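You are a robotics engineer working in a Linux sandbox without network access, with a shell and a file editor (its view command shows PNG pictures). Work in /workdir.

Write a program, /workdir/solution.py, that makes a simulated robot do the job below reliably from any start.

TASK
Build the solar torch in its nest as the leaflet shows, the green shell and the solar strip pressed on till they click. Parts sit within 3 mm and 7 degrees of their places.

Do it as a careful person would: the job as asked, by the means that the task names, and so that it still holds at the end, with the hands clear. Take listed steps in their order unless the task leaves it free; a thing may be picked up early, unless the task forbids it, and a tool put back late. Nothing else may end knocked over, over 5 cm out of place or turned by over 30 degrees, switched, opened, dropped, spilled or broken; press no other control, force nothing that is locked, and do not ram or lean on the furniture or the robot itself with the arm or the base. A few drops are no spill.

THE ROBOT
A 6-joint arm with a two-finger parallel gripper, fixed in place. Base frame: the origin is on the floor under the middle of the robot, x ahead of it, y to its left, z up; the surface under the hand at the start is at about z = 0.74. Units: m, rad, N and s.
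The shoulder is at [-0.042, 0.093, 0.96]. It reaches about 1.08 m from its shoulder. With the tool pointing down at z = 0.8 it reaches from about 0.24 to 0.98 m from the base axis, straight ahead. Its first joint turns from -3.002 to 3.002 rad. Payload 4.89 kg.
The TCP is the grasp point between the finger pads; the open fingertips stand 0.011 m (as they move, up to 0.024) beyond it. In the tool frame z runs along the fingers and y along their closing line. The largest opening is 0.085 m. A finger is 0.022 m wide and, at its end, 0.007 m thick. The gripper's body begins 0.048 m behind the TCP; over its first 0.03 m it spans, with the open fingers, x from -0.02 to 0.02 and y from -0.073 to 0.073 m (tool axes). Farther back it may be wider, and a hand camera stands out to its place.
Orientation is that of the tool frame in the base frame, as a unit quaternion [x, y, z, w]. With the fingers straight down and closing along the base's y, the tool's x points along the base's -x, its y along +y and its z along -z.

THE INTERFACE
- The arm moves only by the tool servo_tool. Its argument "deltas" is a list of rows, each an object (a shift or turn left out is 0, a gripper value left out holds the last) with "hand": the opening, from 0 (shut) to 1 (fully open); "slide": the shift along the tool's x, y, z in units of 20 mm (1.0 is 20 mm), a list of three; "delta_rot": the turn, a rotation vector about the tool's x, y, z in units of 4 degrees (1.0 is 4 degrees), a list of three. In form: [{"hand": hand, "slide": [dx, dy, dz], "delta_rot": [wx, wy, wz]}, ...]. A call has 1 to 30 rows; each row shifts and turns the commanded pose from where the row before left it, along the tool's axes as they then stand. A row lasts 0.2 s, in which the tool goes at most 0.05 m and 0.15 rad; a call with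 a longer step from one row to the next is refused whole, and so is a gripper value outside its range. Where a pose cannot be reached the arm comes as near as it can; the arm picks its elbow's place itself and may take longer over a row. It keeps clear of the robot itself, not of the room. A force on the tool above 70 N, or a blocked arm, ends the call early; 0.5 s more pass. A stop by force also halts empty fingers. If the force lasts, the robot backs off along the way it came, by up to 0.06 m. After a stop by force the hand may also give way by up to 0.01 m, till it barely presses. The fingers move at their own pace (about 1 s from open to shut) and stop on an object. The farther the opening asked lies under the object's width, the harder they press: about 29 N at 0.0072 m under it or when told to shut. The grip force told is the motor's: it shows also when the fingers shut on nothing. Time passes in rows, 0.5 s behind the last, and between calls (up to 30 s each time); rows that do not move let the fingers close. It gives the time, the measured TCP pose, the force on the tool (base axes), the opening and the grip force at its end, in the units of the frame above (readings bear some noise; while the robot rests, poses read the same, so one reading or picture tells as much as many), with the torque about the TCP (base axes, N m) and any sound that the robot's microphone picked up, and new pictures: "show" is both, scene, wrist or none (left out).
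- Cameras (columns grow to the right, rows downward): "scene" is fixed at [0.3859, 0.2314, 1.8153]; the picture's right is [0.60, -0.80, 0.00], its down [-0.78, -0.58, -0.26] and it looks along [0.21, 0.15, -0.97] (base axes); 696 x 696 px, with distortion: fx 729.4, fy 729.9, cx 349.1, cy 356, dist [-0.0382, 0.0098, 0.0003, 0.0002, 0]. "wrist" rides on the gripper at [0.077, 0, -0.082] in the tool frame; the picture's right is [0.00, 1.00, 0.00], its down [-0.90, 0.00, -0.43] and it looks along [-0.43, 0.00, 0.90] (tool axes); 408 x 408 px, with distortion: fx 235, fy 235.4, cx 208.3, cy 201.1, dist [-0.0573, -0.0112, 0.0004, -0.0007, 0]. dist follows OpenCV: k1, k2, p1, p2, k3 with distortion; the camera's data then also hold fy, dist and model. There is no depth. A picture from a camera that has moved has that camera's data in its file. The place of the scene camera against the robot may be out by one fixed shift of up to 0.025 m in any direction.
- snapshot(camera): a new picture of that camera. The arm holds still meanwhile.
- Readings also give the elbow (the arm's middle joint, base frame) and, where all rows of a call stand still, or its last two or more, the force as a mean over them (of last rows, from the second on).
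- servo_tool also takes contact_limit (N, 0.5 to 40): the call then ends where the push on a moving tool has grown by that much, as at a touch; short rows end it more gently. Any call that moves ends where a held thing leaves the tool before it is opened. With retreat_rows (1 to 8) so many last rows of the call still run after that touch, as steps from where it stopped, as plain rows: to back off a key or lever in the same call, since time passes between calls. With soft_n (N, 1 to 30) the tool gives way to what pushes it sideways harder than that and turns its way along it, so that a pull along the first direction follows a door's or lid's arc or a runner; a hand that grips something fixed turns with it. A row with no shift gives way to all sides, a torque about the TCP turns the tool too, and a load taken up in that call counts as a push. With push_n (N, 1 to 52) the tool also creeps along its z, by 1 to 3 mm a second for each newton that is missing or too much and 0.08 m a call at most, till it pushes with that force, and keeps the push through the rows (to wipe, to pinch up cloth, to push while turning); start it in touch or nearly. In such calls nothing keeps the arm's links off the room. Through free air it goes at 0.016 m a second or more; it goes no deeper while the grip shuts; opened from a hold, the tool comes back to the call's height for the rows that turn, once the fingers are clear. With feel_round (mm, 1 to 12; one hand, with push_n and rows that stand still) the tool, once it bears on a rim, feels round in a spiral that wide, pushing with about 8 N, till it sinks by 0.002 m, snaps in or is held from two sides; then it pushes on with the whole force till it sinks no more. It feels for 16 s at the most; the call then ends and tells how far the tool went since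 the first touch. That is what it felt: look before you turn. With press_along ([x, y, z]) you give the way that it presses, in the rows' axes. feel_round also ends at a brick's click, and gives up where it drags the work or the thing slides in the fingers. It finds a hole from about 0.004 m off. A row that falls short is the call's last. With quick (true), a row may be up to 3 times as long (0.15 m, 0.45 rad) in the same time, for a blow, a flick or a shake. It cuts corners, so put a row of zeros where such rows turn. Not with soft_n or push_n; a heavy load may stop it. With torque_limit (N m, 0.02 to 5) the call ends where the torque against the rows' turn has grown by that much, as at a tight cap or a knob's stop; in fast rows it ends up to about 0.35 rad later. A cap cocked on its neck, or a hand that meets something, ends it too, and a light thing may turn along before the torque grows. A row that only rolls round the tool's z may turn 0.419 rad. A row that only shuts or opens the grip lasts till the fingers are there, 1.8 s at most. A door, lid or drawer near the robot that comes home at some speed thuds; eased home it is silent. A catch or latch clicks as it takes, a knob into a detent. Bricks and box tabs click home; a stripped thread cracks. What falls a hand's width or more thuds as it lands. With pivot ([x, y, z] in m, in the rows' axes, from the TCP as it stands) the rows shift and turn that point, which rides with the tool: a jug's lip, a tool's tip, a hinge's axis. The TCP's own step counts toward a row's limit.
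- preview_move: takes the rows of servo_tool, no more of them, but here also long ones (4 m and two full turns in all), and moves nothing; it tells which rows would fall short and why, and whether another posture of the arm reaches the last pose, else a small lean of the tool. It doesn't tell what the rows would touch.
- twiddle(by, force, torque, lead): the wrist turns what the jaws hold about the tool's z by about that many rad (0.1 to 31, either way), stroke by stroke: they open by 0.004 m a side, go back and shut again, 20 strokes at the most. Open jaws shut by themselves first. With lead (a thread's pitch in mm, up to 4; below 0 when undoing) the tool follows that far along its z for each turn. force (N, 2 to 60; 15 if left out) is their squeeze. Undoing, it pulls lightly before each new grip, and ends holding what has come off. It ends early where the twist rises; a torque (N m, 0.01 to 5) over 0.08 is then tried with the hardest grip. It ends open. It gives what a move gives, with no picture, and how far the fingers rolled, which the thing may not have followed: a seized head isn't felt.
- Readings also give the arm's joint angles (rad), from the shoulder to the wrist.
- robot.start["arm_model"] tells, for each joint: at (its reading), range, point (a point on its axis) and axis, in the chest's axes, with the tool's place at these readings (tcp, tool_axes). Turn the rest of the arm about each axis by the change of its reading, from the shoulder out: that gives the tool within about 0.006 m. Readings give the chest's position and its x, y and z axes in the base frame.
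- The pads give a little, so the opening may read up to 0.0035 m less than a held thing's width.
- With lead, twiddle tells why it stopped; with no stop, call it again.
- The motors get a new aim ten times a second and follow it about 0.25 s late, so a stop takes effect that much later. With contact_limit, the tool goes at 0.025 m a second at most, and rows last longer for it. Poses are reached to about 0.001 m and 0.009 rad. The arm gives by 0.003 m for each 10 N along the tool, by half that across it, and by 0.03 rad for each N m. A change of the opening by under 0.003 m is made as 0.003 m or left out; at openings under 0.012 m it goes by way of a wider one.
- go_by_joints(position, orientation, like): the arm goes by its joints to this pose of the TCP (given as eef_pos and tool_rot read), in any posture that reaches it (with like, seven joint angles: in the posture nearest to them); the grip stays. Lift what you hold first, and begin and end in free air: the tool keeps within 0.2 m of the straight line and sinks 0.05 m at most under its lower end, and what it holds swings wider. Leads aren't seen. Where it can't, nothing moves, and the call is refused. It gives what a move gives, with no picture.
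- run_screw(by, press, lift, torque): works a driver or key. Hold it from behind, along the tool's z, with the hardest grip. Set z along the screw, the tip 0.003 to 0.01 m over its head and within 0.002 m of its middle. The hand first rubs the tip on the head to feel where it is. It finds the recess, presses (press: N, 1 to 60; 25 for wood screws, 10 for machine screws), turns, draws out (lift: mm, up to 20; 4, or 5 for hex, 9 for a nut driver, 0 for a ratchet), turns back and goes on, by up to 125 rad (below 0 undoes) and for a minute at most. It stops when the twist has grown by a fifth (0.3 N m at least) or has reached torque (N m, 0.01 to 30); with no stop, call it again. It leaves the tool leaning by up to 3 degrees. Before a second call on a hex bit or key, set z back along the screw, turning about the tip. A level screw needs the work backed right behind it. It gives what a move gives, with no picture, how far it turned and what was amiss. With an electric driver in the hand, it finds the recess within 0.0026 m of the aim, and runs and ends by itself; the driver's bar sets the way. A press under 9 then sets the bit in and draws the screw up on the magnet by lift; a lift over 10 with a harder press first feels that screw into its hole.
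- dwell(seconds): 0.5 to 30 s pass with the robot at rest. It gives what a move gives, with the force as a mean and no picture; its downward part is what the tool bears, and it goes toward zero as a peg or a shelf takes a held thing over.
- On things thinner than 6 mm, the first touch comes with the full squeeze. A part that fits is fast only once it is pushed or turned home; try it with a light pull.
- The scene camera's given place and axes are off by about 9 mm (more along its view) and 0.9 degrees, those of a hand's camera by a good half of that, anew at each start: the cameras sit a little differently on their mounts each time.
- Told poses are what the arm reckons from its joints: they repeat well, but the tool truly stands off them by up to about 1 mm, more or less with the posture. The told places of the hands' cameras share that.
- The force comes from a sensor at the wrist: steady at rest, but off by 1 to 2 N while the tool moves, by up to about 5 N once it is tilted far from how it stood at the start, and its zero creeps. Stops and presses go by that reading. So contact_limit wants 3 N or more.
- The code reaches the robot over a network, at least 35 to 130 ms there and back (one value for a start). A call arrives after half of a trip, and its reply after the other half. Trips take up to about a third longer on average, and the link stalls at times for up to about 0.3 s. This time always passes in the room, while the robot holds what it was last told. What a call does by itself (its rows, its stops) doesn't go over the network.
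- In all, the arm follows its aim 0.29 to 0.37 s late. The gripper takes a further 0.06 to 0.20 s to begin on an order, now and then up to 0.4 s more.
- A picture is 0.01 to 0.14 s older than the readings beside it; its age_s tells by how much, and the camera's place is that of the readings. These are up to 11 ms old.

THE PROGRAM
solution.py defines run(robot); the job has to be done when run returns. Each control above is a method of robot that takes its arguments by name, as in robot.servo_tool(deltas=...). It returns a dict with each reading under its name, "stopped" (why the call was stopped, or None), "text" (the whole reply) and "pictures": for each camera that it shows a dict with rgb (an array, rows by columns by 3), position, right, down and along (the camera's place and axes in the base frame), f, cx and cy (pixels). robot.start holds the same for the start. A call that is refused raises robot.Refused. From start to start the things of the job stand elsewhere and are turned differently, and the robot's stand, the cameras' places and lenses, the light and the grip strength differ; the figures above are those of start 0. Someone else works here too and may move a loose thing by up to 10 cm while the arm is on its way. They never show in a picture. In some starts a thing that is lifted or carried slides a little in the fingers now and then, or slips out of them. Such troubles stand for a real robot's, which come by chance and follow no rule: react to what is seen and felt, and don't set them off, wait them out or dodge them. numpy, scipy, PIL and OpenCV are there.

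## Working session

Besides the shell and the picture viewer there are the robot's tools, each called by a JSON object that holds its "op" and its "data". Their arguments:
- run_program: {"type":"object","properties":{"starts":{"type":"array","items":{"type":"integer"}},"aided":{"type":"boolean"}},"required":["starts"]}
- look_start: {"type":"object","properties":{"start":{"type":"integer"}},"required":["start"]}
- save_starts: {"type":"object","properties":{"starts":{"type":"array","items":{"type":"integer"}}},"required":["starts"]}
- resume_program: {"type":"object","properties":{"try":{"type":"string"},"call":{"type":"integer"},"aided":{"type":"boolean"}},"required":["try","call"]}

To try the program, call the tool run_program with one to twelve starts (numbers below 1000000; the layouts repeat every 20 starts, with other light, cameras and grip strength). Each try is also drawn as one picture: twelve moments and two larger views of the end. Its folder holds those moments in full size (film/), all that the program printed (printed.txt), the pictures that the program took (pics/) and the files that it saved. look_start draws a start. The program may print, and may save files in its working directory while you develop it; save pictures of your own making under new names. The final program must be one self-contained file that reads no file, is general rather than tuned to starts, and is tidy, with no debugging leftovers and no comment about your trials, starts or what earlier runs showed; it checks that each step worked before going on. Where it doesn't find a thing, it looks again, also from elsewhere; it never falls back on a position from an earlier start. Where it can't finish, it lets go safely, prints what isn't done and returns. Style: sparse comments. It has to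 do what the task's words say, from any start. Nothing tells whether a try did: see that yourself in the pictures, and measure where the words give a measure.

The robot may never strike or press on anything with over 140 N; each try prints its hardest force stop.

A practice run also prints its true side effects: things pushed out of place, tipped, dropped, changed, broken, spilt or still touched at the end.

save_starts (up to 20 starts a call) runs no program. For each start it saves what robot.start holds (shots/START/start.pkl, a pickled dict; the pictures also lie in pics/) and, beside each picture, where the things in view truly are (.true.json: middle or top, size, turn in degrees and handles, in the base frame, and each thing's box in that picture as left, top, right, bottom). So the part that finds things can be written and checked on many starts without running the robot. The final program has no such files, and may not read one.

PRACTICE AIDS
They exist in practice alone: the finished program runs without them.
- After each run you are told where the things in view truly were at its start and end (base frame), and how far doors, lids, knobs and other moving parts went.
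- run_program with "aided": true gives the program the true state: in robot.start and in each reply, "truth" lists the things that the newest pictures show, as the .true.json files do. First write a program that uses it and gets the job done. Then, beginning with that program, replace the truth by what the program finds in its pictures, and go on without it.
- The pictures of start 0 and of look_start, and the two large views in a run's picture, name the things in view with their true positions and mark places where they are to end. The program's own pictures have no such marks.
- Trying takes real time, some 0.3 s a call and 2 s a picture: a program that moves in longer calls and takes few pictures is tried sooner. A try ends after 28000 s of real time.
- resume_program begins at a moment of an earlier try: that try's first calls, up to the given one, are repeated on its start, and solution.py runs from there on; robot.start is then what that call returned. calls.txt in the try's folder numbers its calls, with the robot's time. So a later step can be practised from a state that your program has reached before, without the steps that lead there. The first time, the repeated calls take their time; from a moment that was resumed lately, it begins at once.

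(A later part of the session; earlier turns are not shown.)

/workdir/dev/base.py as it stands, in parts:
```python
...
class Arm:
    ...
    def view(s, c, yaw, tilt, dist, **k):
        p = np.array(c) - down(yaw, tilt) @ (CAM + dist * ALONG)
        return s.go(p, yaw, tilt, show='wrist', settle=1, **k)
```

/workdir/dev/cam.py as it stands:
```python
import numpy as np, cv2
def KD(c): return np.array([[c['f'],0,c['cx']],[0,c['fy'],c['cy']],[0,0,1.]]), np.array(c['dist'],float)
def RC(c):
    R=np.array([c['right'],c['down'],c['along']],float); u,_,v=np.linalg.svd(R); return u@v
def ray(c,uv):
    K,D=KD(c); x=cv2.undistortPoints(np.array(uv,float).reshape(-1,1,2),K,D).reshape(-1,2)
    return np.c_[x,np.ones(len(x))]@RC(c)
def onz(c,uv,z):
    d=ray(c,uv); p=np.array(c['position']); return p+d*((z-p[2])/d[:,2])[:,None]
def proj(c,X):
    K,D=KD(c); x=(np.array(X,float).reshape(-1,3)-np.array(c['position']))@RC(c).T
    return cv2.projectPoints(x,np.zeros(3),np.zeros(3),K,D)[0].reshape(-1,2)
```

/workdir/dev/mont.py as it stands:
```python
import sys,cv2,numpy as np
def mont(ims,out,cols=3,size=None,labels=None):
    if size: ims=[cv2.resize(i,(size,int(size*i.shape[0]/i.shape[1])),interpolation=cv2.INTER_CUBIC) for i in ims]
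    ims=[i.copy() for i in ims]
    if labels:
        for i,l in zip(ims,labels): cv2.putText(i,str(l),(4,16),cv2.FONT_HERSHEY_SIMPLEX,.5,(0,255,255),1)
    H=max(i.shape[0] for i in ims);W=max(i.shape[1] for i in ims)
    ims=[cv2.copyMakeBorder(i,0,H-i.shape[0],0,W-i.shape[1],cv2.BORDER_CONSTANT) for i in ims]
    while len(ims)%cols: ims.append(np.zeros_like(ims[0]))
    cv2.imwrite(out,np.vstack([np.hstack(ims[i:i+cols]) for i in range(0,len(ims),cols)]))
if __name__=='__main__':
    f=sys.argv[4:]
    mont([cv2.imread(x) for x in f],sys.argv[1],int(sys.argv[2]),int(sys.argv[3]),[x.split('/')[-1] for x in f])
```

View /workdir/pics/a.png

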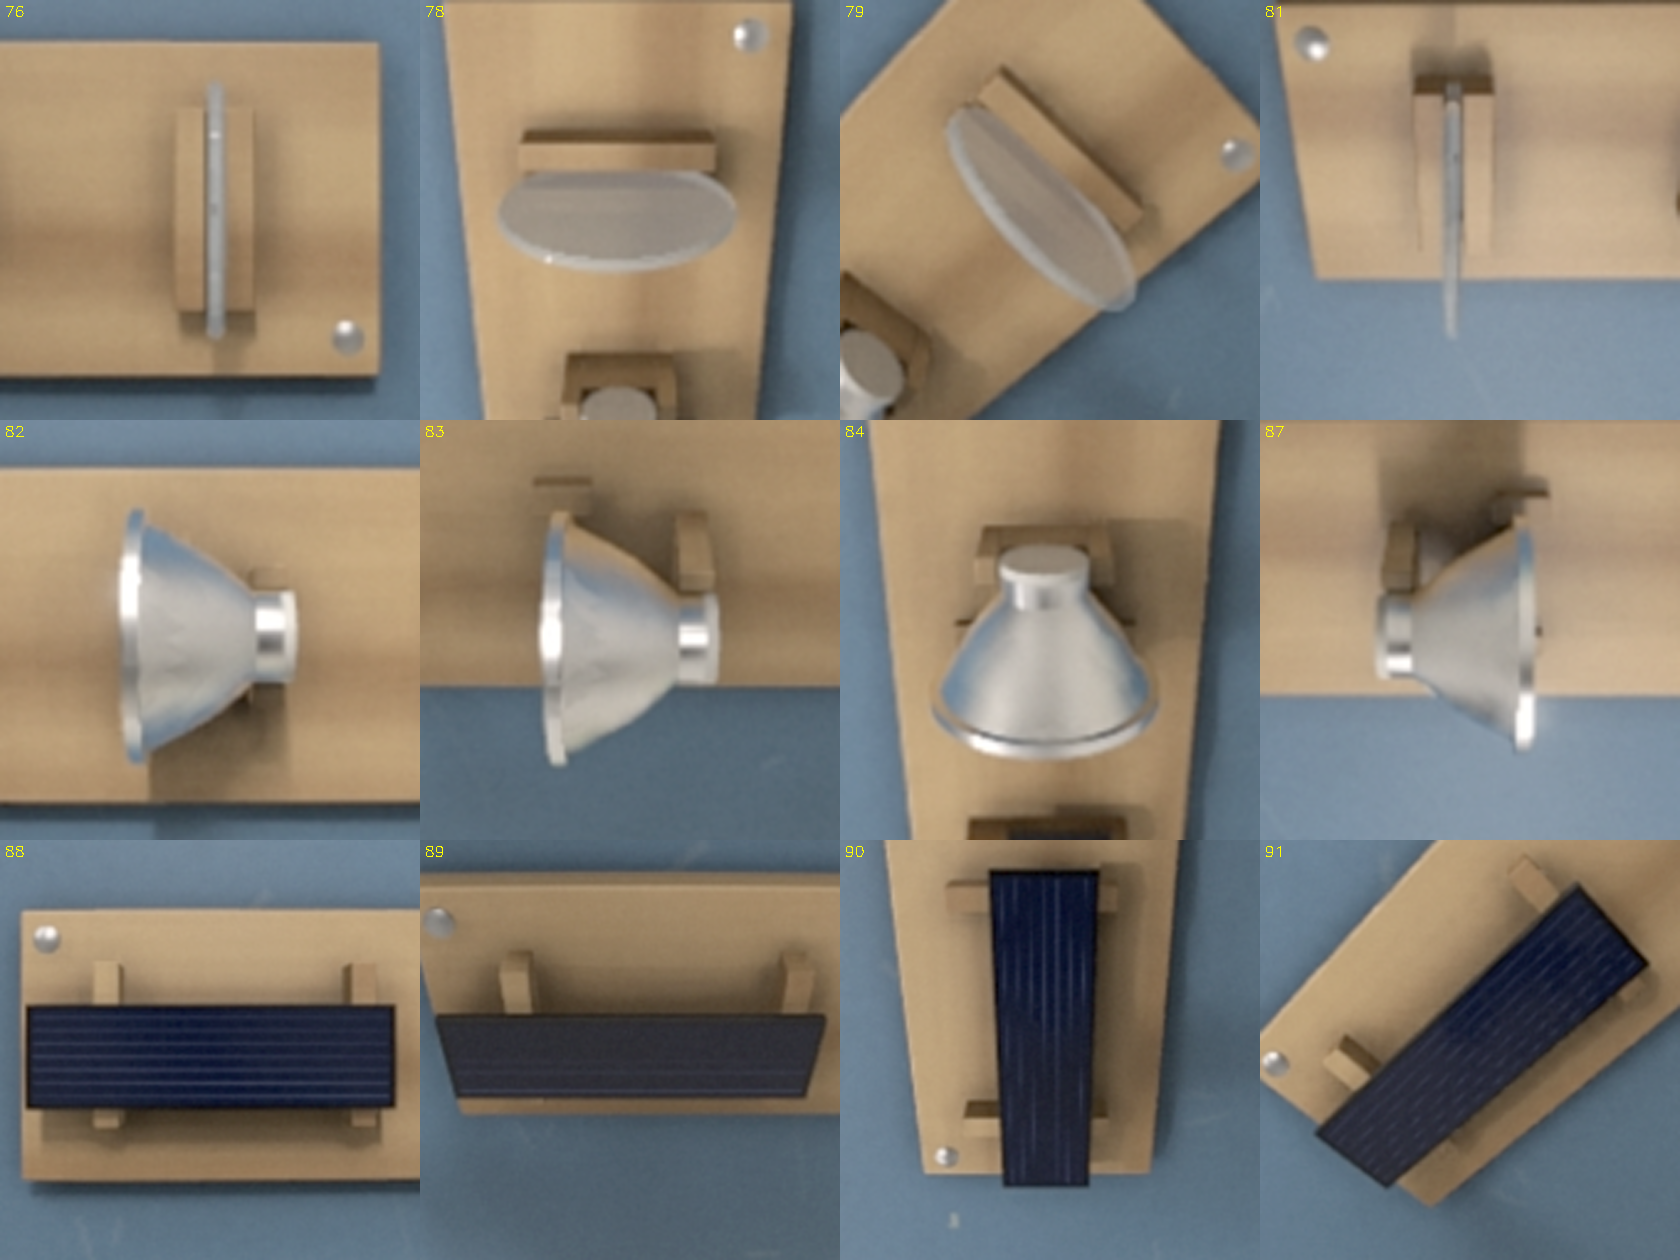

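View /workdir/pics/b.png

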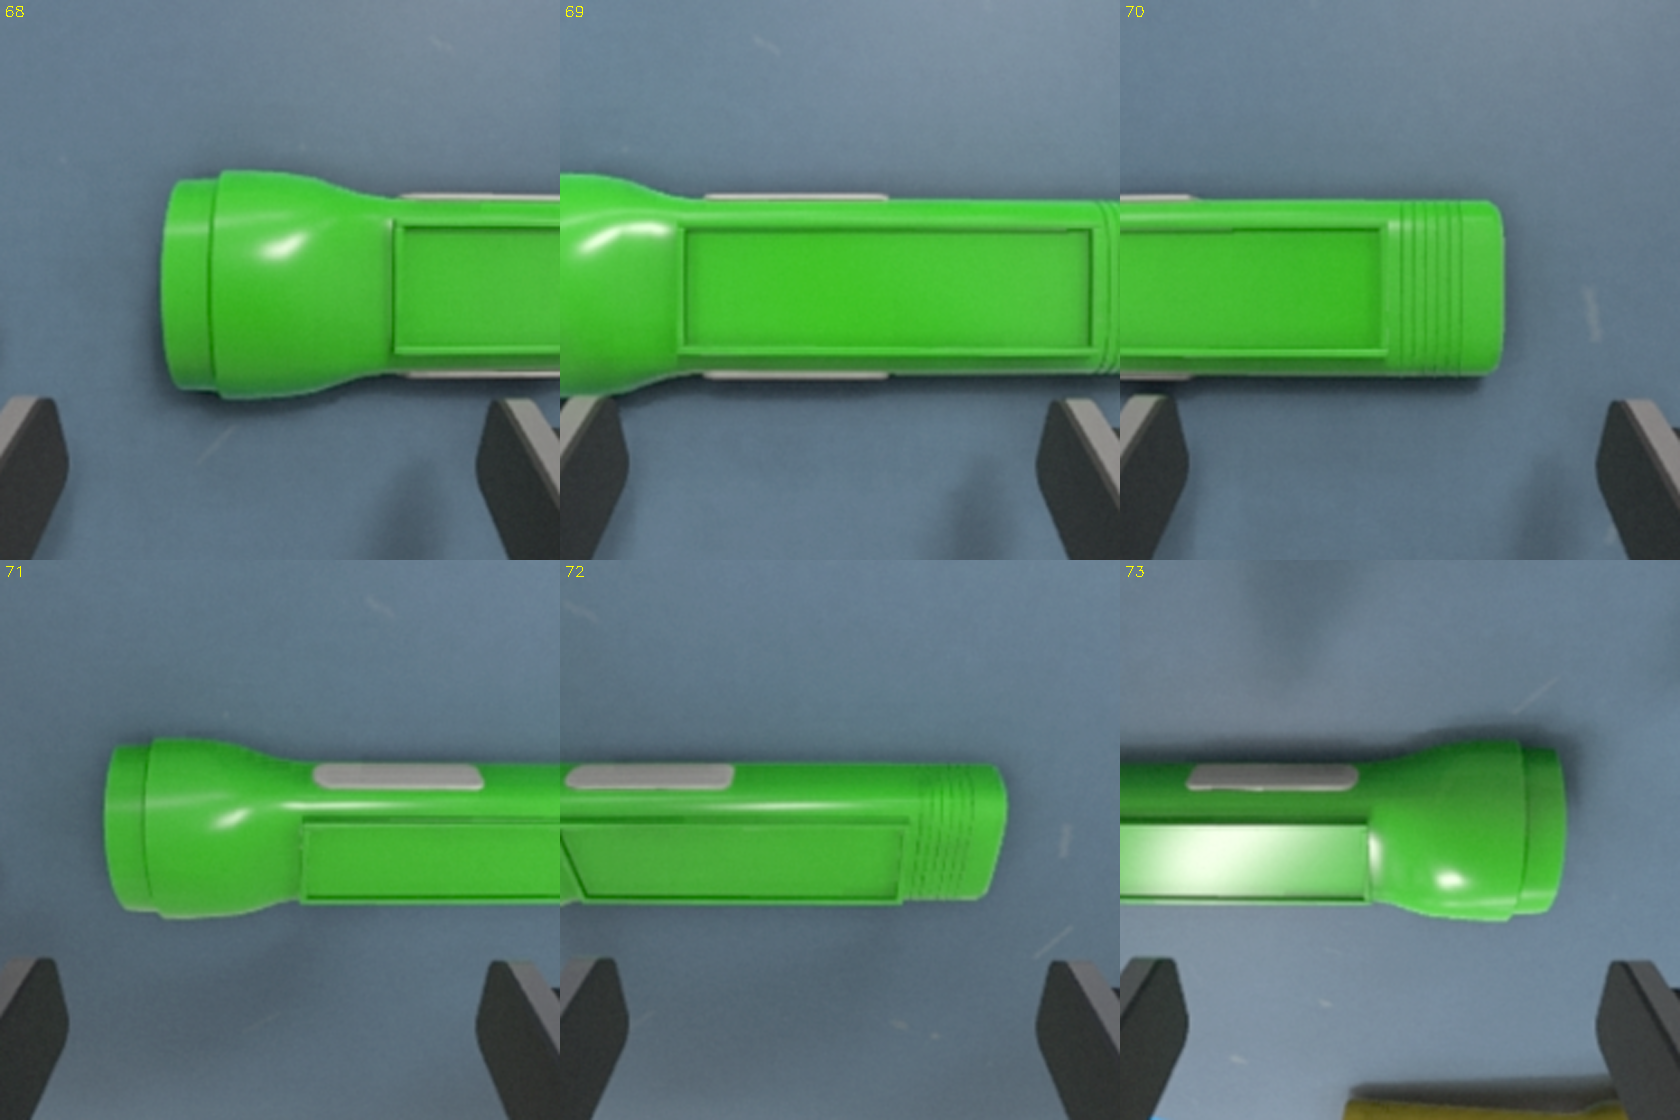

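```bash
cd /workdir; python3 -c "
import pickle,numpy as np,sys
sys.path.insert(0,'dev')
from cam import *
from scipy.spatial.transform import Rotation as Rot
np.set_printoptions(precision=4,suppress=True,linewidth=200)
for i in range(0,20,3):
    d=pickle.load(open(f'shots/{i}/start.pkl','rb')); w=d['pictures']['wrist']; R=np.array(d['arm_model']['tool_axes']).T
    print(i,R.T@(w['position']-d['eef_pos']),R.T@w['along'],R.T@w['right'],w['f'],w['fy'],w['cx'],w['cy'],w['dist'])
"
cat > dev/vis.py <<'EOF'
import cv2
import numpy as np
from scipy.spatial import ConvexHull
from scipy.spatial.transform import Rotation

MM = 0.001


def rot(vector):
    return cv2.Rodrigues(np.array(vector, float))[0]


def frame(shift=(0, 0, 0), turn=(0, 0, 0)):
    pose = np.eye(4)
    pose[:3, :3] = rot(turn)
    pose[:3, 3] = shift
    return pose


def flat(x, y, z, yaw):
    return frame((x, y, z), (0, 0, yaw))


def inv(pose):
    out = np.eye(4)
    out[:3, :3] = pose[:3, :3].T
    out[:3, 3] = -pose[:3, :3].T @ pose[:3, 3]
    return out


def apply(pose, points):
    return np.asarray(points) @ pose[:3, :3].T + pose[:3, 3]


def wrap(angle):
    return (angle + np.pi) % (2 * np.pi) - np.pi


def yaw_of(pose):
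    return np.arctan2(pose[1, 0], pose[0, 0])


def unit(v):
    return v / (np.linalg.norm(v, axis=-1, keepdims=True) + 1e-12)


def box(x0, x1, y0, y1, z0, z1):
    return np.array([(x, y, z) for x in (x0, x1) for y in (y0, y1) for z in (z0, z1)], float)


class Model:
    """Convex solids and drawn lines, given in mm.

    A solid is (points, colour) or (points, colour, False) if it only hides things.
    A line is (points, normal of the surface that it lies on).
    """

    def __init__(self, solids, lines=()):
        points, ends, normals, planes, self.solids = [], [], [], [], []
        count = 0
        for corners, colour, *quiet in solids:
            corners = np.array(corners, float) * MM
            hull = ConvexHull(corners)
            faces = hull.equations
            planes.append(faces[np.unique(faces.round(5), axis=0, return_index=True)[1]])
            self.solids.append((corners, colour))
            if not quiet:
                for i, others in enumerate(hull.neighbors):
                    for k, j in enumerate(others):
                        if i < j and faces[i, :3] @ faces[j, :3] < 0.9999:
                            ends.append(np.delete(hull.simplices[i], k) + count)
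                            normals.append((faces[i, :3], faces[j, :3]))
            points.append(corners)
            count += len(corners)
        for path, normal in lines:
            for i in range(len(path) - 1):
                ends.append((count + i, count + i + 1))
                normals.append((normal, normal))
            points.append(np.array(path, float) * MM)
            count += len(path)
        self.points = np.vstack(points)
        self.ends = np.array(ends, int).reshape(-1, 2)
        self.normals = np.array(normals, float).reshape(-1, 2, 3)
        bend = (self.normals[:, 0] * self.normals[:, 1]).sum(1)
        self.sharp = (bend < 0.6) | (bend > 0.99995)
        self.planes = np.vstack(planes)
        self.first = np.cumsum([0] + [len(p) for p in planes[:-1]])

    def cast(self, eye, points, grow=-0.00012):
        """For each ray from eye to a point, where it enters each solid (inf if it misses)."""
        height = self.planes[:, :3] @ eye + self.planes[:, 3] - grow
        rate = (points - eye) @ self.planes[:, :3].T
        rate[np.abs(rate) < 1e-12] = 1e-12
        t = -height / rate
        enter = np.maximum.reduceat(np.where(rate < 0, t, -np.inf), self.first, axis=1)
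        leave = np.minimum.reduceat(np.where(rate > 0, t, np.inf), self.first, axis=1)
        return np.where((enter < leave) & (leave > 0), enter, np.inf)

    def hides(self, eye, points, grow=-0.00012):
        return self.cast(eye, points, grow).min(1) < 1

    def depth(self, points):
        """Signed distance of points from the model, or a little less."""
        return np.maximum.reduceat(points @ self.planes[:, :3].T + self.planes[:, 3], self.first, axis=1).min(1)

    def outline(self, eye, focal, spacing):
        """Samples of the edges seen from eye, as (two corner indices, share of the way)."""
        a, b = self.points[self.ends[:, 0]], self.points[self.ends[:, 1]]
        facing = (self.normals * unit(eye - (a + b) / 2)[:, None]).sum(2)
        seen = (facing[:, 0] * facing[:, 1] < 0) | (self.sharp & (facing.max(1) > 0.05))
        length = np.linalg.norm(unit(a - eye) - unit(b - eye), axis=1) * focal
        counts = np.where(seen & (length > 0.8), np.ceil(length / spacing), 0).astype(int)
        edge = np.repeat(np.arange(len(counts)), counts)
        share = (np.arange(len(edge)) - np.repeat(np.cumsum(counts) - counts, counts) + 0.5) / counts[edge]
        free = ~self.hides(eye, a[edge] + (b - a)[edge] * share[:, None])
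        return self.ends[edge[free]], share[free]


class View:
    """A picture with its lens and the pose that its camera was told to have."""

    def __init__(self, picture):
        self.rgb = np.asarray(picture["rgb"], np.float32)
        red, green, blue = np.moveaxis(self.rgb, 2, 0)
        self.image = np.dstack([(red + green + blue) / 3, 0.7 * (red - green), 0.8 * ((red + green) / 2 - blue)])
        self.size = np.array(self.rgb.shape[1::-1])
        self.focal = np.array([picture["f"], picture.get("fy", picture["f"])])
        self.centre = np.array([picture["cx"], picture["cy"]])
        self.dist = np.array(picture.get("dist", np.zeros(5)), float)
        self.told = np.eye(4)
        self.told[:3, :3] = Rotation.from_matrix(np.array([picture[k] for k in ("right", "down", "along")]).T).as_matrix()
        self.told[:3, 3] = picture["position"]
        self.pose = self.told

    def project(self, points):
        """Pixels of points in the camera's frame."""
        x, y = (points[:, :2] / np.maximum(points[:, 2:], 1e-4)).T
        k1, k2, p1, p2, k3 = self.dist
        r = np.minimum(x * x + y * y, 2.2)
        gain = 1 + r * (k1 + r * (k2 + r * k3))
        return self.centre + self.focal * np.stack([x * gain + 2 * p1 * x * y + p2 * (r + 2 * x * x),
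                                                    y * gain + p1 * (r + 2 * y * y) + 2 * p2 * x * y], 1)

    def pixels(self, points):
        return self.project(apply(inv(self.pose), np.reshape(points, (-1, 3))))

    def rays(self, pixels):
        matrix = np.array([[self.focal[0], 0, self.centre[0]], [0, self.focal[1], self.centre[1]], [0, 0, 1]])
        xy = cv2.undistortPoints(np.array(pixels, float).reshape(-1, 1, 2), matrix, self.dist).reshape(-1, 2)
        return np.c_[xy, np.ones(len(xy))] @ self.pose[:3, :3].T

    def ground(self, pixels, height):
        rays, eye = self.rays(pixels), self.pose[:3, 3]
        return eye + rays * ((height - eye[2]) / np.minimum(rays[:, 2], -1e-3))[:, None]

    def inside(self, pixels, margin=2):
        return ((pixels > margin) & (pixels < self.size - 1 - margin)).all(1)


def sample(image, pixels):
    pixels = np.asarray(pixels, np.float32)
    return cv2.remap(image, pixels[..., 0], pixels[..., 1], cv2.INTER_CUBIC, borderMode=cv2.BORDER_REPLICATE)


class Match:
    """A model's visible edges, each paired with the nearby edge of the picture."""

    def __init__(self, view, model, pose, reach, screens=(), spacing=2.0):
        self.view = view
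        eye = inv(pose)[:3, 3]
        ends, share = model.outline(eye, view.focal[0], spacing)
        a, b = model.points[ends[:, 0]], model.points[ends[:, 1]]
        points = a + (b - a) * share[:, None]
        seen = apply(pose, points)
        pixels = view.project(seen)
        keep = view.inside(pixels, 3) & (seen[:, 2] > 0.02)
        self.total = len(points)
        for screen, place, margin in screens:
            back = inv(place)
            keep &= ~screen.hides(back[:3, 3], apply(back, seen), margin)
        along = unit(view.project(apply(pose, points + 1e-4 * unit(b - a))) - pixels)[keep]
        self.ends, self.share, self.points, pixels = ends[keep], share[keep], points[keep], pixels[keep]
        self.normal = along @ np.array([[0, 1], [-1, 0]])
        self.pixels = self.target = pixels
        self.weight = self.clear = np.zeros(len(pixels))
        if len(pixels) == 0:
            return
        apart = pixels[None] - pixels[:, None]
        across = np.abs((apart * self.normal[:, None]).sum(2))
        beside = np.abs((apart * along[:, None]).sum(2)) < 0.6 * spacing
        room = np.where(beside & (across > 0.35), across, 99).min(1)
        self.clear = np.interp(room, [1.6, 3.2], [0.1, 1])
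        steps = np.arange(-np.ceil(reach) - 1.5, np.ceil(reach) + 1.6, 0.5)
        line = pixels[:, None] + self.normal[:, None] * steps[None, :, None]
        profile = sum(sample(view.image, line + along[:, None] * t) for t in (-0.9, 0, 0.9)) / 3
        slope = np.linalg.norm(profile[:, 3:] - profile[:, :-3], axis=2) / 1.5
        where = (steps[3:] + steps[:-3]) / 2
        mid = slope[:, 1:-1]
        peak = (mid >= slope[:, :-2]) & (mid > slope[:, 2:])
        merit = np.where(peak, np.sqrt(mid) * np.exp(-0.5 * (where[1:-1] / (0.7 * reach)) ** 2), 0)
        best, rows = merit.argmax(1) + 1, np.arange(len(pixels))
        left, top, right = slope[rows, best - 1], slope[rows, best], slope[rows, best + 1]
        offset = where[best] + 0.25 * np.clip((left - right) / np.minimum(left - 2 * top + right, -1e-6), -1, 1)
        self.target = pixels + self.normal * offset[:, None]
        self.weight = self.clear * (merit.max(1) > 0) * np.interp(top, [2.5, 6, 14], [0, 0.5, 1])

    def errors(self, pose, points=None):
        pixels = self.view.project(apply(pose, self.points if points is None else points))
        return ((pixels - self.target) * self.normal).sum(1)
EOF
cat > dev/tune.py <<'EOF'
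import sys,pickle; sys.path.insert(0,'/workdir/dev')
from vis import *
from mont import mont
np.set_printoptions(precision=3,suppress=True,linewidth=200)
def load(run): return pickle.load(open(f'/workdir/runs/{run}/log.pkl','rb'))
def fr(x): return frame(x[:3],x[3:])
def tune(build,par,free,views,pose,fix,pose_sig,fix_sig=0,view_sig=(3e-4,1e-3),reaches=(6,4,3,2,1.5,1.5,1.5),screens=None,verbose=True):
    """fit pose, hand-eye, model parameters and small per-view shifts"""
    n=len(views); k=len(free)
    x=np.zeros(12+k+6*n)
    sig=np.r_[np.maximum(pose_sig,1e-8)*np.ones(6),np.maximum(fix_sig,1e-8)*np.ones(6),np.full(k,3.0),np.tile([view_sig[0]]*3+[view_sig[1]]*3,n)]
    def P(x): 
        p=dict(par)
        for i,f in enumerate(free): p[f]=par[f]+x[12+i]
        return p
    def obj(x):
        T=pose@frame(turn=x[3:6]); T[:3,3]+=x[:3]; return T
    def T(x,i): return inv(views[i].told@fr(fix+x[6:12])@fr(x[12+k+6*i:18+k+6*i]))@obj(x)
    for reach in reaches:
        m=Model(*build(P(x)))
        def pts(p):
            s,l=build(p); return np.vstack([np.array(a[0],float) for a in s]+[np.array(a[0],float) for a in l])*MM
        dP=[]
        for j in range(k):
            y=x.copy(); y[12+j]+=1e-3; dP.append((pts(P(y))-m.points)/1e-3)
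        M=[Match(v,m,T(x,i),reach,screens(v,fr(fix+x[6:12])) if screens else ()) for i,v in enumerate(views)]
        x0=x.copy()
        def res(x,i):
            V=m.points+sum(dP[j]*(x[12+j]-x0[12+j]) for j in range(k)); c=M[i]
            return c.errors(T(x,i),V[c.ends[:,0]]*(1-c.share[:,None])+V[c.ends[:,1]]*c.share[:,None])
        for it in range(3):
            H=np.diag(1/sig**2); g=x/sig**2; rms=[]
            for i in range(n):
                r=res(x,i); idx=list(range(12+k))+list(range(12+k+6*i,18+k+6*i)); J=[]
                for j in idx:
                    y=x.copy(); h=1e-6 if not 12<=j<12+k else 1e-3; y[j]+=h; J.append((res(y,i)-r)/h)
                J=np.array(J).T; w=M[i].weight/(1+(r/(0.25*reach))**2)**2
                H[np.ix_(idx,idx)]+=J.T@(J*w[:,None]); g[idx]+=J.T@(w*r)
                rms.append(np.median(np.abs(r[M[i].weight>.3])) if (M[i].weight>.3).any() else 9)
            x=x-np.linalg.solve(H,g)
    sd=np.sqrt(np.diag(np.linalg.inv(H)))
    if verbose:
        print('med',np.array(rms)); o=obj(x)
        print('pose',o[:3,3]*1e3,np.degrees(Rotation.from_matrix(o[:3,:3]).as_euler('xyz')),'fix',(fix+x[6:12])*1e3,'sd',sd[6:12]*1e3)
        print(', '.join(f'{f}={P(x)[f]:.2f}({sd[12+i]:.2f})' for i,f in enumerate(free)))
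        print('view shifts rms',np.sqrt((x[12+k:].reshape(-1,6)**2).mean(0))*1e3)
    return obj(x),fix+x[6:12],P(x),M
def draw(m,scale=4,pad=10,gamma=.7):
    lo=np.maximum(m.pixels.min(0).astype(int)-pad,0); hi=m.pixels.max(0).astype(int)+pad
    im=(255*(m.view.rgb[lo[1]:hi[1],lo[0]:hi[0],::-1]/255)**gamma).astype(np.uint8)
    if scale>20: scale=scale/max(im.shape[:2])
    im=cv2.resize(im,None,fx=scale,fy=scale,interpolation=cv2.INTER_CUBIC)
    for p,w in zip(m.pixels,m.weight):
        cv2.circle(im,tuple(np.round(((p-lo+.5)*scale-.5)*16).astype(int)),16,(0,0,255) if w>.3 else (255,0,255),-1,cv2.LINE_AA,4)
    return im
def ortho(v,pose,z,xr,yr,s=8,gamma=.7):
    X,Y=np.meshgrid(np.arange(xr[0],xr[1],1/s),np.arange(yr[1],yr[0],-1/s))
    px=v.pixels(apply(pose,np.c_[X.ravel(),Y.ravel(),np.full(X.size,z)]*MM)).reshape(*X.shape,2)
    im=(255*(np.clip(sample(v.rgb,px),0,255)[...,::-1]/255)**gamma).astype(np.uint8)
    for x in range(int(np.ceil(xr[0]/10))*10,int(xr[1]),10):
        c=int((x-xr[0])*s); cv2.line(im,(c,0),(c,10),(255,255,255)); cv2.putText(im,str(x),(c-8,22),0,.4,(255,255,255))
        for y in range(int(np.ceil(yr[0]/10))*10,int(yr[1]),10): cv2.drawMarker(im,(c,int((yr[1]-y)*s)),(0,0,255),0,5)
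    return im
EOF
cat > dev/t_nest.py <<'EOF'
from tune import *
L=load('004_start0')
V=[View(r['pictures']['wrist']) for t,r in L if t=='nest']
def build(p):
    g=lambda *k:[p[i] for i in k]
    S=[(box(-p['L'],p['L'],-p['W'],p['W'],0,p['H']),0)]
    S.append((box(*g('t0','t1'),-p['tw'],p['tw'],p['H'],p['th']),0))
    S.append((box(*g('h0','h1'),-p['hw'],p['hw'],p['H'],p['hh']),0))
    S.append((box(*g('p0','p1'),-p['pw'],p['pw'],p['H'],p['ph']),0))
    for a,b in (('a0','a1'),('b0','b1')):
        S.append((box(p[a],p[b],-p['si'],p['si'],p['H'],p['sl']),0))
        for s in (1,-1): S.append((box(p[a],p[b],s*p['si'],s*p['so'],p['H'],p['sh']),0))
    return S,[]
par=dict(L=112,W=50,H=6,t0=-95,t1=-85,tw=12,th=30,h0=85,h1=95,hw=12,hh=30,p0=60,p1=72,pw=12,ph=12,a0=-74,a1=-58,b0=2,b1=18,si=22,so=33,sl=20,sh=32)
pose=flat(.591,.391,.74,-np.pi/4)
if __name__=='__main__':
    pose,fix,par,M=tune(lambda p:([build(p)[0][0]],[]),par,[],V,pose,np.zeros(6),[.01,.01,.002,0,0,.02],[.004]*3+[.008]*3,reaches=(14,10,6,4,3,2))
    pose,fix,par,M=tune(build,par,list(par),V,pose,fix,[.01,.01,.002,0,0,.02],[.004]*3+[.008]*3,reaches=(8,6,5,4,3,2,1.5,1.5))
    mont([draw(M[i],800) for i in (2,4,9,5)],'/workdir/pics/a.png',2)
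    pickle.dump((pose,fix,par),open('/workdir/dev/nest0.pkl','wb'))
EOF
cd dev; time python3 t_nest.py
```

```text
0 [ 0.0767  0.001  -0.0808] [-0.431   0.0004  0.9025] [-0.0002  1.     -0.0005] 235.0 235.4 208.3 201.1 [-0.0573 -0.0112  0.0004 -0.0007  0.    ]
3 [ 0.0767  0.0009 -0.0809] [-0.431   0.0007  0.9024] [ 0.0003  1.     -0.0006] 235.0 235.4 208.3 201.1 [-0.0573 -0.0112  0.0004 -0.0007  0.    ]
6 [ 0.0779 -0.0009 -0.0809] [-0.4316 -0.0014  0.9021] [-0.001   1.      0.0011] 235.0 235.4 208.3 201.1 [-0.0573 -0.0112  0.0004 -0.0007  0.    ]
9 [ 0.0769 -0.0007 -0.0809] [-0.4313  0.001   0.9022] [ 0.0017  1.     -0.0003] 235.0 235.4 208.3 201.1 [-0.0573 -0.0112  0.0004 -0.0007  0.    ]
12 [ 0.0768 -0.0015 -0.0807] [-0.4301 -0.0008  0.9028] [-0.0004  1.      0.0007] 235.0 235.4 208.3 201.1 [-0.0573 -0.0112  0.0004 -0.0007  0.    ]
15 [ 0.0761 -0.0005 -0.0809] [-0.4319  0.0015  0.9019] [-0.0002  1.     -0.0017] 235.0 235.4 208.3 201.1 [-0.0573 -0.0112  0.0004 -0.0007  0.    ]
18 [ 0.0764  0.001  -0.0803] [-0.4314 -0.0006  0.9021] [-0.0001  1.      0.0006] 235.0 235.4 208.3 201.1 [-0.0573 -0.0112  0.0004 -0.0007  0.    ]
med [0.144 0.217 0.204 0.156 0.357 0.219 0.119 0.135 0.144 0.177 0.108 0.168 0.187 0.205 0.11  0.303 0.231 0.147 0.232 0.143]
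pose [595.795 385.192 738.561] [  0.     -0.    -45.292] fix [  1.851  -3.389  -6.876 -11.975   0.982  -0.802] sd [0.389 0.394 0.546 1.356 1.66  3.319]

view shifts rms [0.144 0.326 0.176 0.844 0.405 0.235]
med [0.16  0.143 0.251 0.9   0.687 0.575 0.157 0.125 0.128 0.19  0.14  0.206 0.23  0.239 0.241 0.168 0.151 0.161 0.238 0.144]
pose [596.631 384.218 739.682] [  0.    -0.   -45.08] fix [  1.685  -2.464  -0.848 -10.403   1.912  -4.366] sd [0.286 0.292 0.836 1.015 1.328 2.858]
L=109.03(0.39), W=48.29(0.18), H=6.92(0.59), t0=-92.01(0.37), t1=-79.95(0.31), tw=11.64(0.19), th=29.69(0.62), h0=81.01(0.37), h1=90.40(0.36), hw=9.55(0.20), hh=26.60(0.68), p0=60.01(2.97), p1=74.14(0.30), pw=11.03(0.56), ph=11.53(0.64), a0=-68.67(0.26), a1=-55.20(0.24), b0=3.48(0.17), b1=12.31(0.10), si=19.18(0.14), so=30.07(0.14), sl=23.30(0.59), sh=35.92(0.60)
view shifts rms [0.14  0.202 0.089 0.495 0.398 0.183]
real	0m11.699s
user	0m15.395s
sys	0m0.468s
```

View /workdir/pics/a.png

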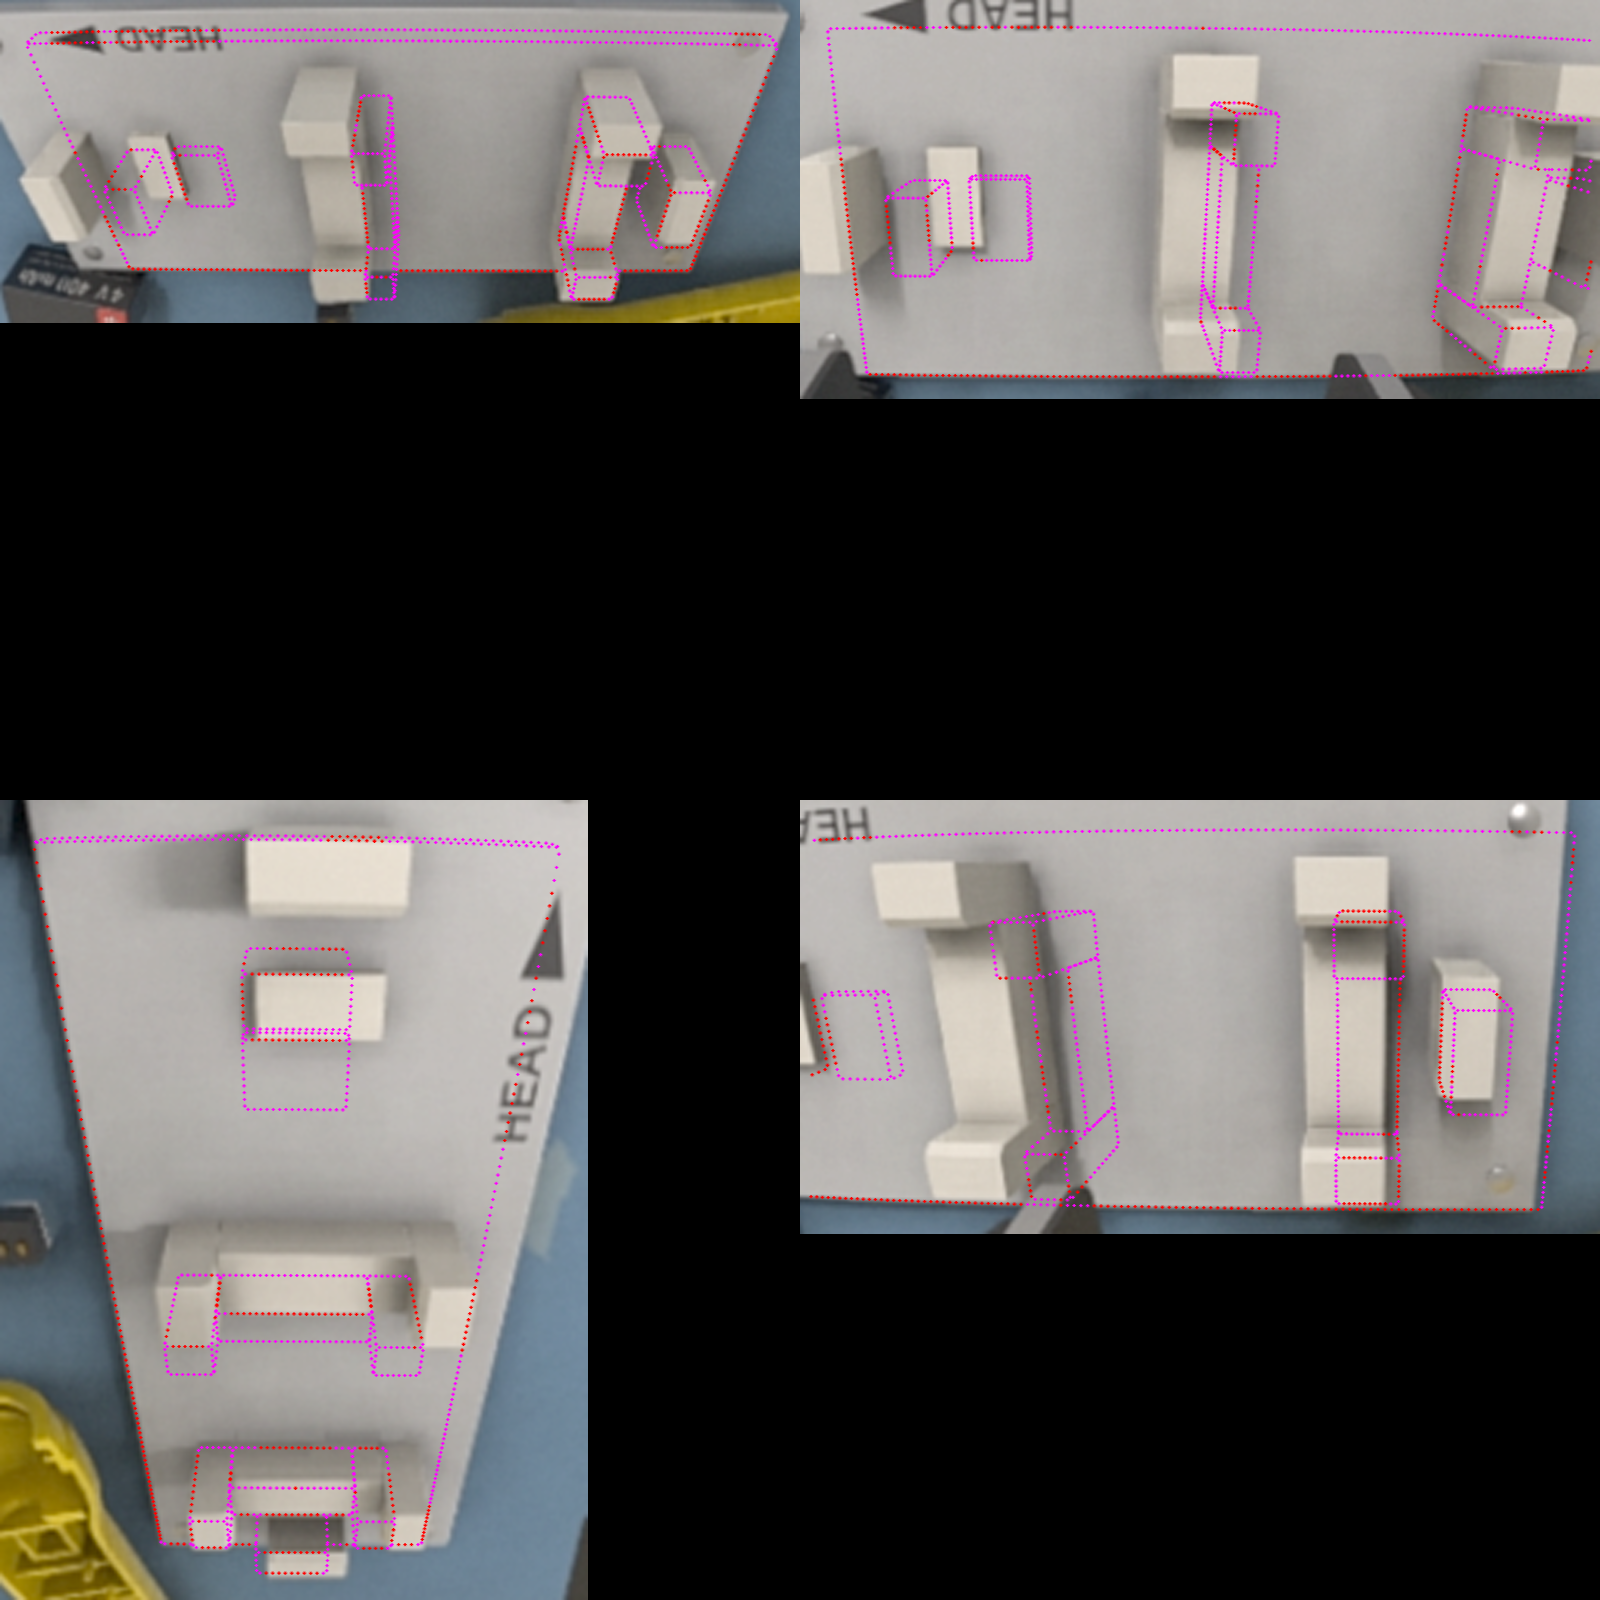

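```bash
cd /workdir/dev; sed -i 's/flat(.591,.391,.74/flat(.601,.374,.74/; s/\[draw(M\[i\],800) for i in (2,4,9,5)\]/[draw(M[i],800) for i in (2,4,1,5)]/' t_nest.py; python3 t_nest.py
```

```text
med [0.087 0.113 0.188 0.091 0.103 0.105 0.112 0.098 0.098 0.1   0.075 0.093 0.092 0.087 0.098 0.078 0.097 0.098 0.199 0.07 ]
pose [599.669 374.587 742.196] [  0.      0.    -45.155] fix [ 1.775 -1.222 10.29  -7.047  1.028 -2.581] sd [0.256 0.247 0.448 0.738 1.203 2.757]

view shifts rms [0.083 0.143 0.184 0.297 0.232 0.379]
med [0.144 0.147 0.188 0.121 0.151 0.154 0.145 0.131 0.122 0.137 0.1   0.152 0.154 0.105 0.144 0.096 0.144 0.134 0.146 0.105]
pose [599.675 374.628 741.971] [  0.      0.    -45.083] fix [ 1.87  -1.521 10.899 -7.292  0.825 -4.115] sd [0.182 0.195 0.579 0.55  0.873 1.983]
L=112.08(0.25), W=50.05(0.12), H=5.45(0.85), t0=-95.12(0.22), t1=-84.24(0.21), tw=11.97(0.06), th=28.77(0.85), h0=83.88(0.21), h1=95.04(0.23), hw=11.95(0.06), hh=28.88(0.85), p0=60.17(0.16), p1=72.11(0.18), pw=12.03(0.08), ph=9.44(0.85), a0=-74.16(0.17), a1=-58.14(0.14), b0=2.02(0.05), b1=17.97(0.06), si=21.46(0.07), so=33.03(0.08), sl=20.73(0.84), sh=32.75(0.84)
view shifts rms [0.095 0.111 0.153 0.265 0.228 0.323]
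```

View /workdir/pics/a.png

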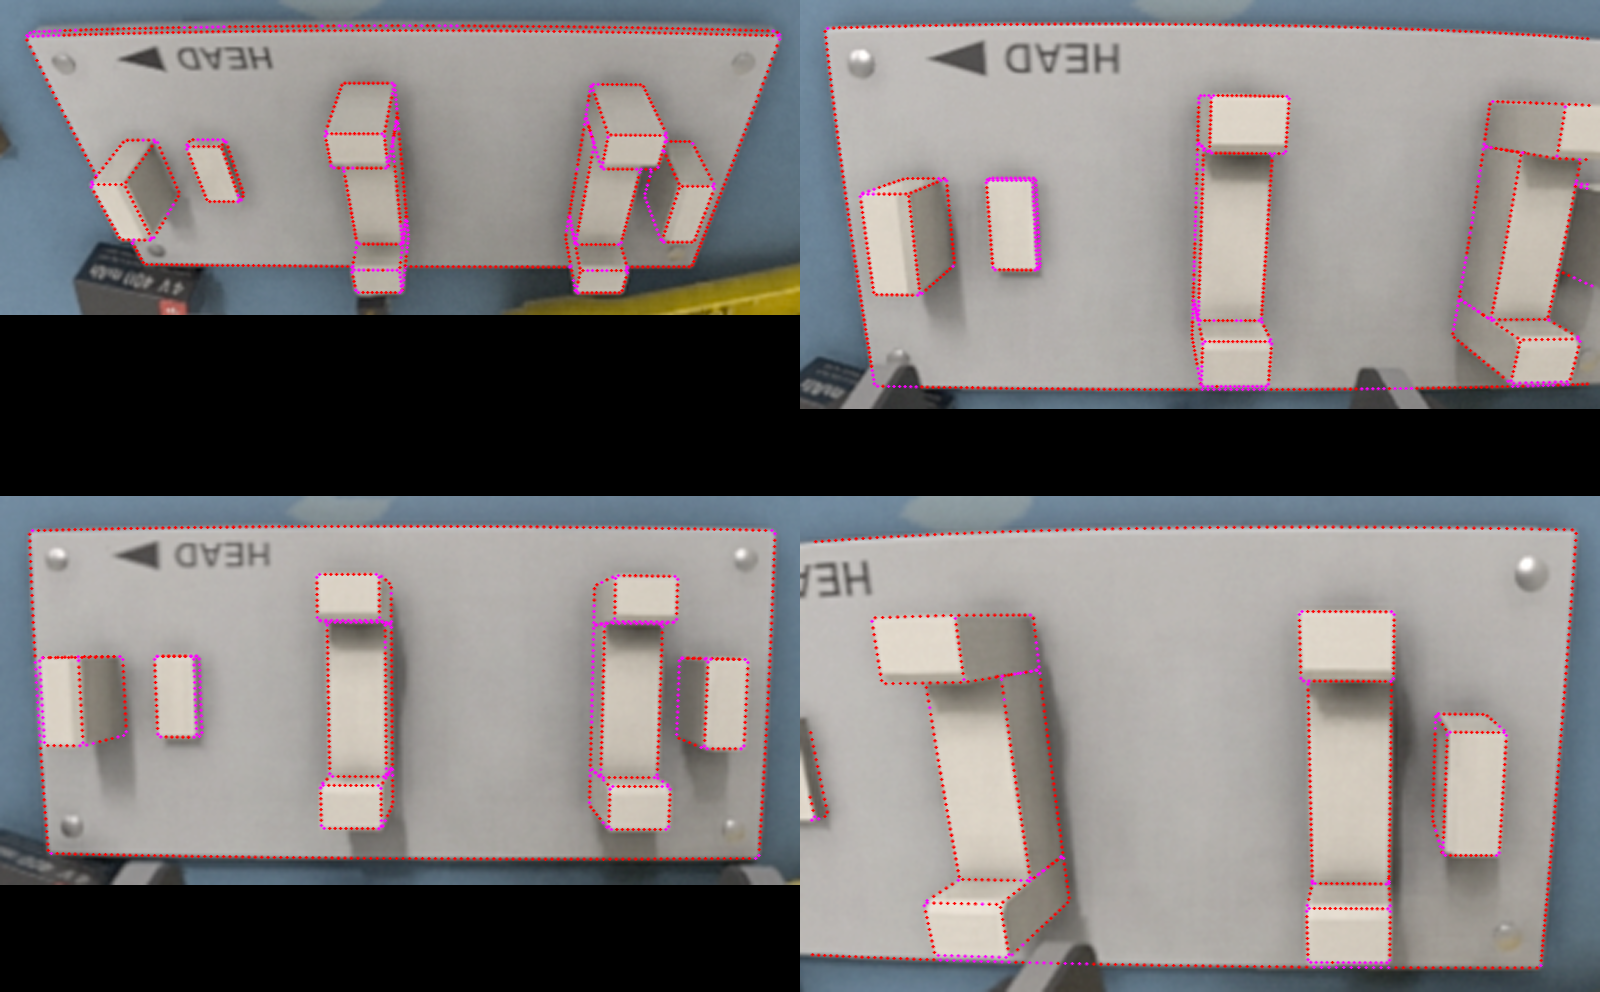

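```bash
cd /workdir/dev; python3 -c "
from tune import *
for run in ('004_start0','006_start0'):
  A=[]
  for t,r in load(run):
    if not r['pictures']: continue
    v=View(r['pictures']['wrist']); T=np.eye(4); T[:3,:3]=Rotation.from_quat(r['tool_rot']).as_matrix(); T[:3,3]=r['eef_pos']
    X=inv(T)@v.told; Y=inv(X)
    A.append(np.r_[X[:3,3]*1e3,Rotation.from_matrix(X[:3,:3]).as_euler('zyx',degrees=True),Y[:3,3]*1e3,r['finger_gap']*1e3])
  A=np.array(A); print(A.mean(0),A.std(0)); print(A[:8:2])
for i in range(0,20,2):
    r=pickle.load(open(f'../shots/{i}/start.pkl','rb'))
    v=View(r['pictures']['wrist']); print(i,apply(inv(v.told),r['eef_pos'])*1e3,r['finger_gap'],end=';')
"
python3 -c "
import cv2,numpy as np,pickle
from mont import mont
L=pickle.load(open('../runs/004_start0/log.pkl','rb'))
g=lambda x:(255*(x/255.)**.6).astype(np.uint8)
mont([g(L[i][1]['pictures']['wrist']['rgb'][220:,:,::-1]) for i in (0,2,4,7)],'../pics/a.png',2,900)"

```

```text
[ 76.394   0.179 -80.848  90.024 -25.512  -0.01   -0.179  34.125 105.867  71.779] [ 0.608  0.685  0.184  0.058  0.055  0.056  0.738  0.642  0.24  26.013]
[[ 75.929   0.622 -80.882  90.096 -25.58    0.017  -0.541  33.564 105.739  85.3  ]
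 [ 75.882   0.737 -80.859  90.103 -25.557  -0.043  -0.738  33.575 105.683  51.2  ]
 [ 75.971   0.453 -80.779  89.937 -25.6    -0.048  -0.557  33.609 105.675  30.4  ]
 [ 75.974   0.767 -80.672  90.054 -25.593   0.02   -0.707  33.671 105.576   8.8  ]]
[ 76.68    0.291 -80.864  90.024 -25.508  -0.006  -0.286  34.383 106.002  73.67 ] [ 0.758  0.698  0.264  0.053  0.069  0.06   0.735  0.761  0.403 23.908]
[[ 76.075   0.587 -80.839  90.065 -25.595   0.001  -0.548  33.687 105.772  26.5  ]
 [ 76.719   0.968 -80.658  90.008 -25.468  -0.027  -1.001  34.581 105.81    0.   ]
 [ 76.997   1.    -80.563  90.1   -25.56   -0.013  -0.958  34.704 105.899  85.3  ]
 [ 76.02   -0.442 -80.887  89.952 -25.554  -0.004   0.409  33.693 105.767  85.3  ]]
0 [ -1.039  34.389 105.961] 0.0853;2 [  1.127  35.258 106.409] 0.0853;4 [  1.051  34.116 105.985] 0.085;6 [  1.08   35.341 106.602] 0.0853;8 [  0.931  34.786 106.203] 0.0851;10 [  0.424  35.114 106.384] 0.0852;12 [  1.556  34.648 105.876] 0.0851;14 [  0.882  33.987 105.362] 0.0852;16 [ -0.658  33.883 105.773] 0.0851;18 [ -0.937  34.248 105.415] 0.0851;
```

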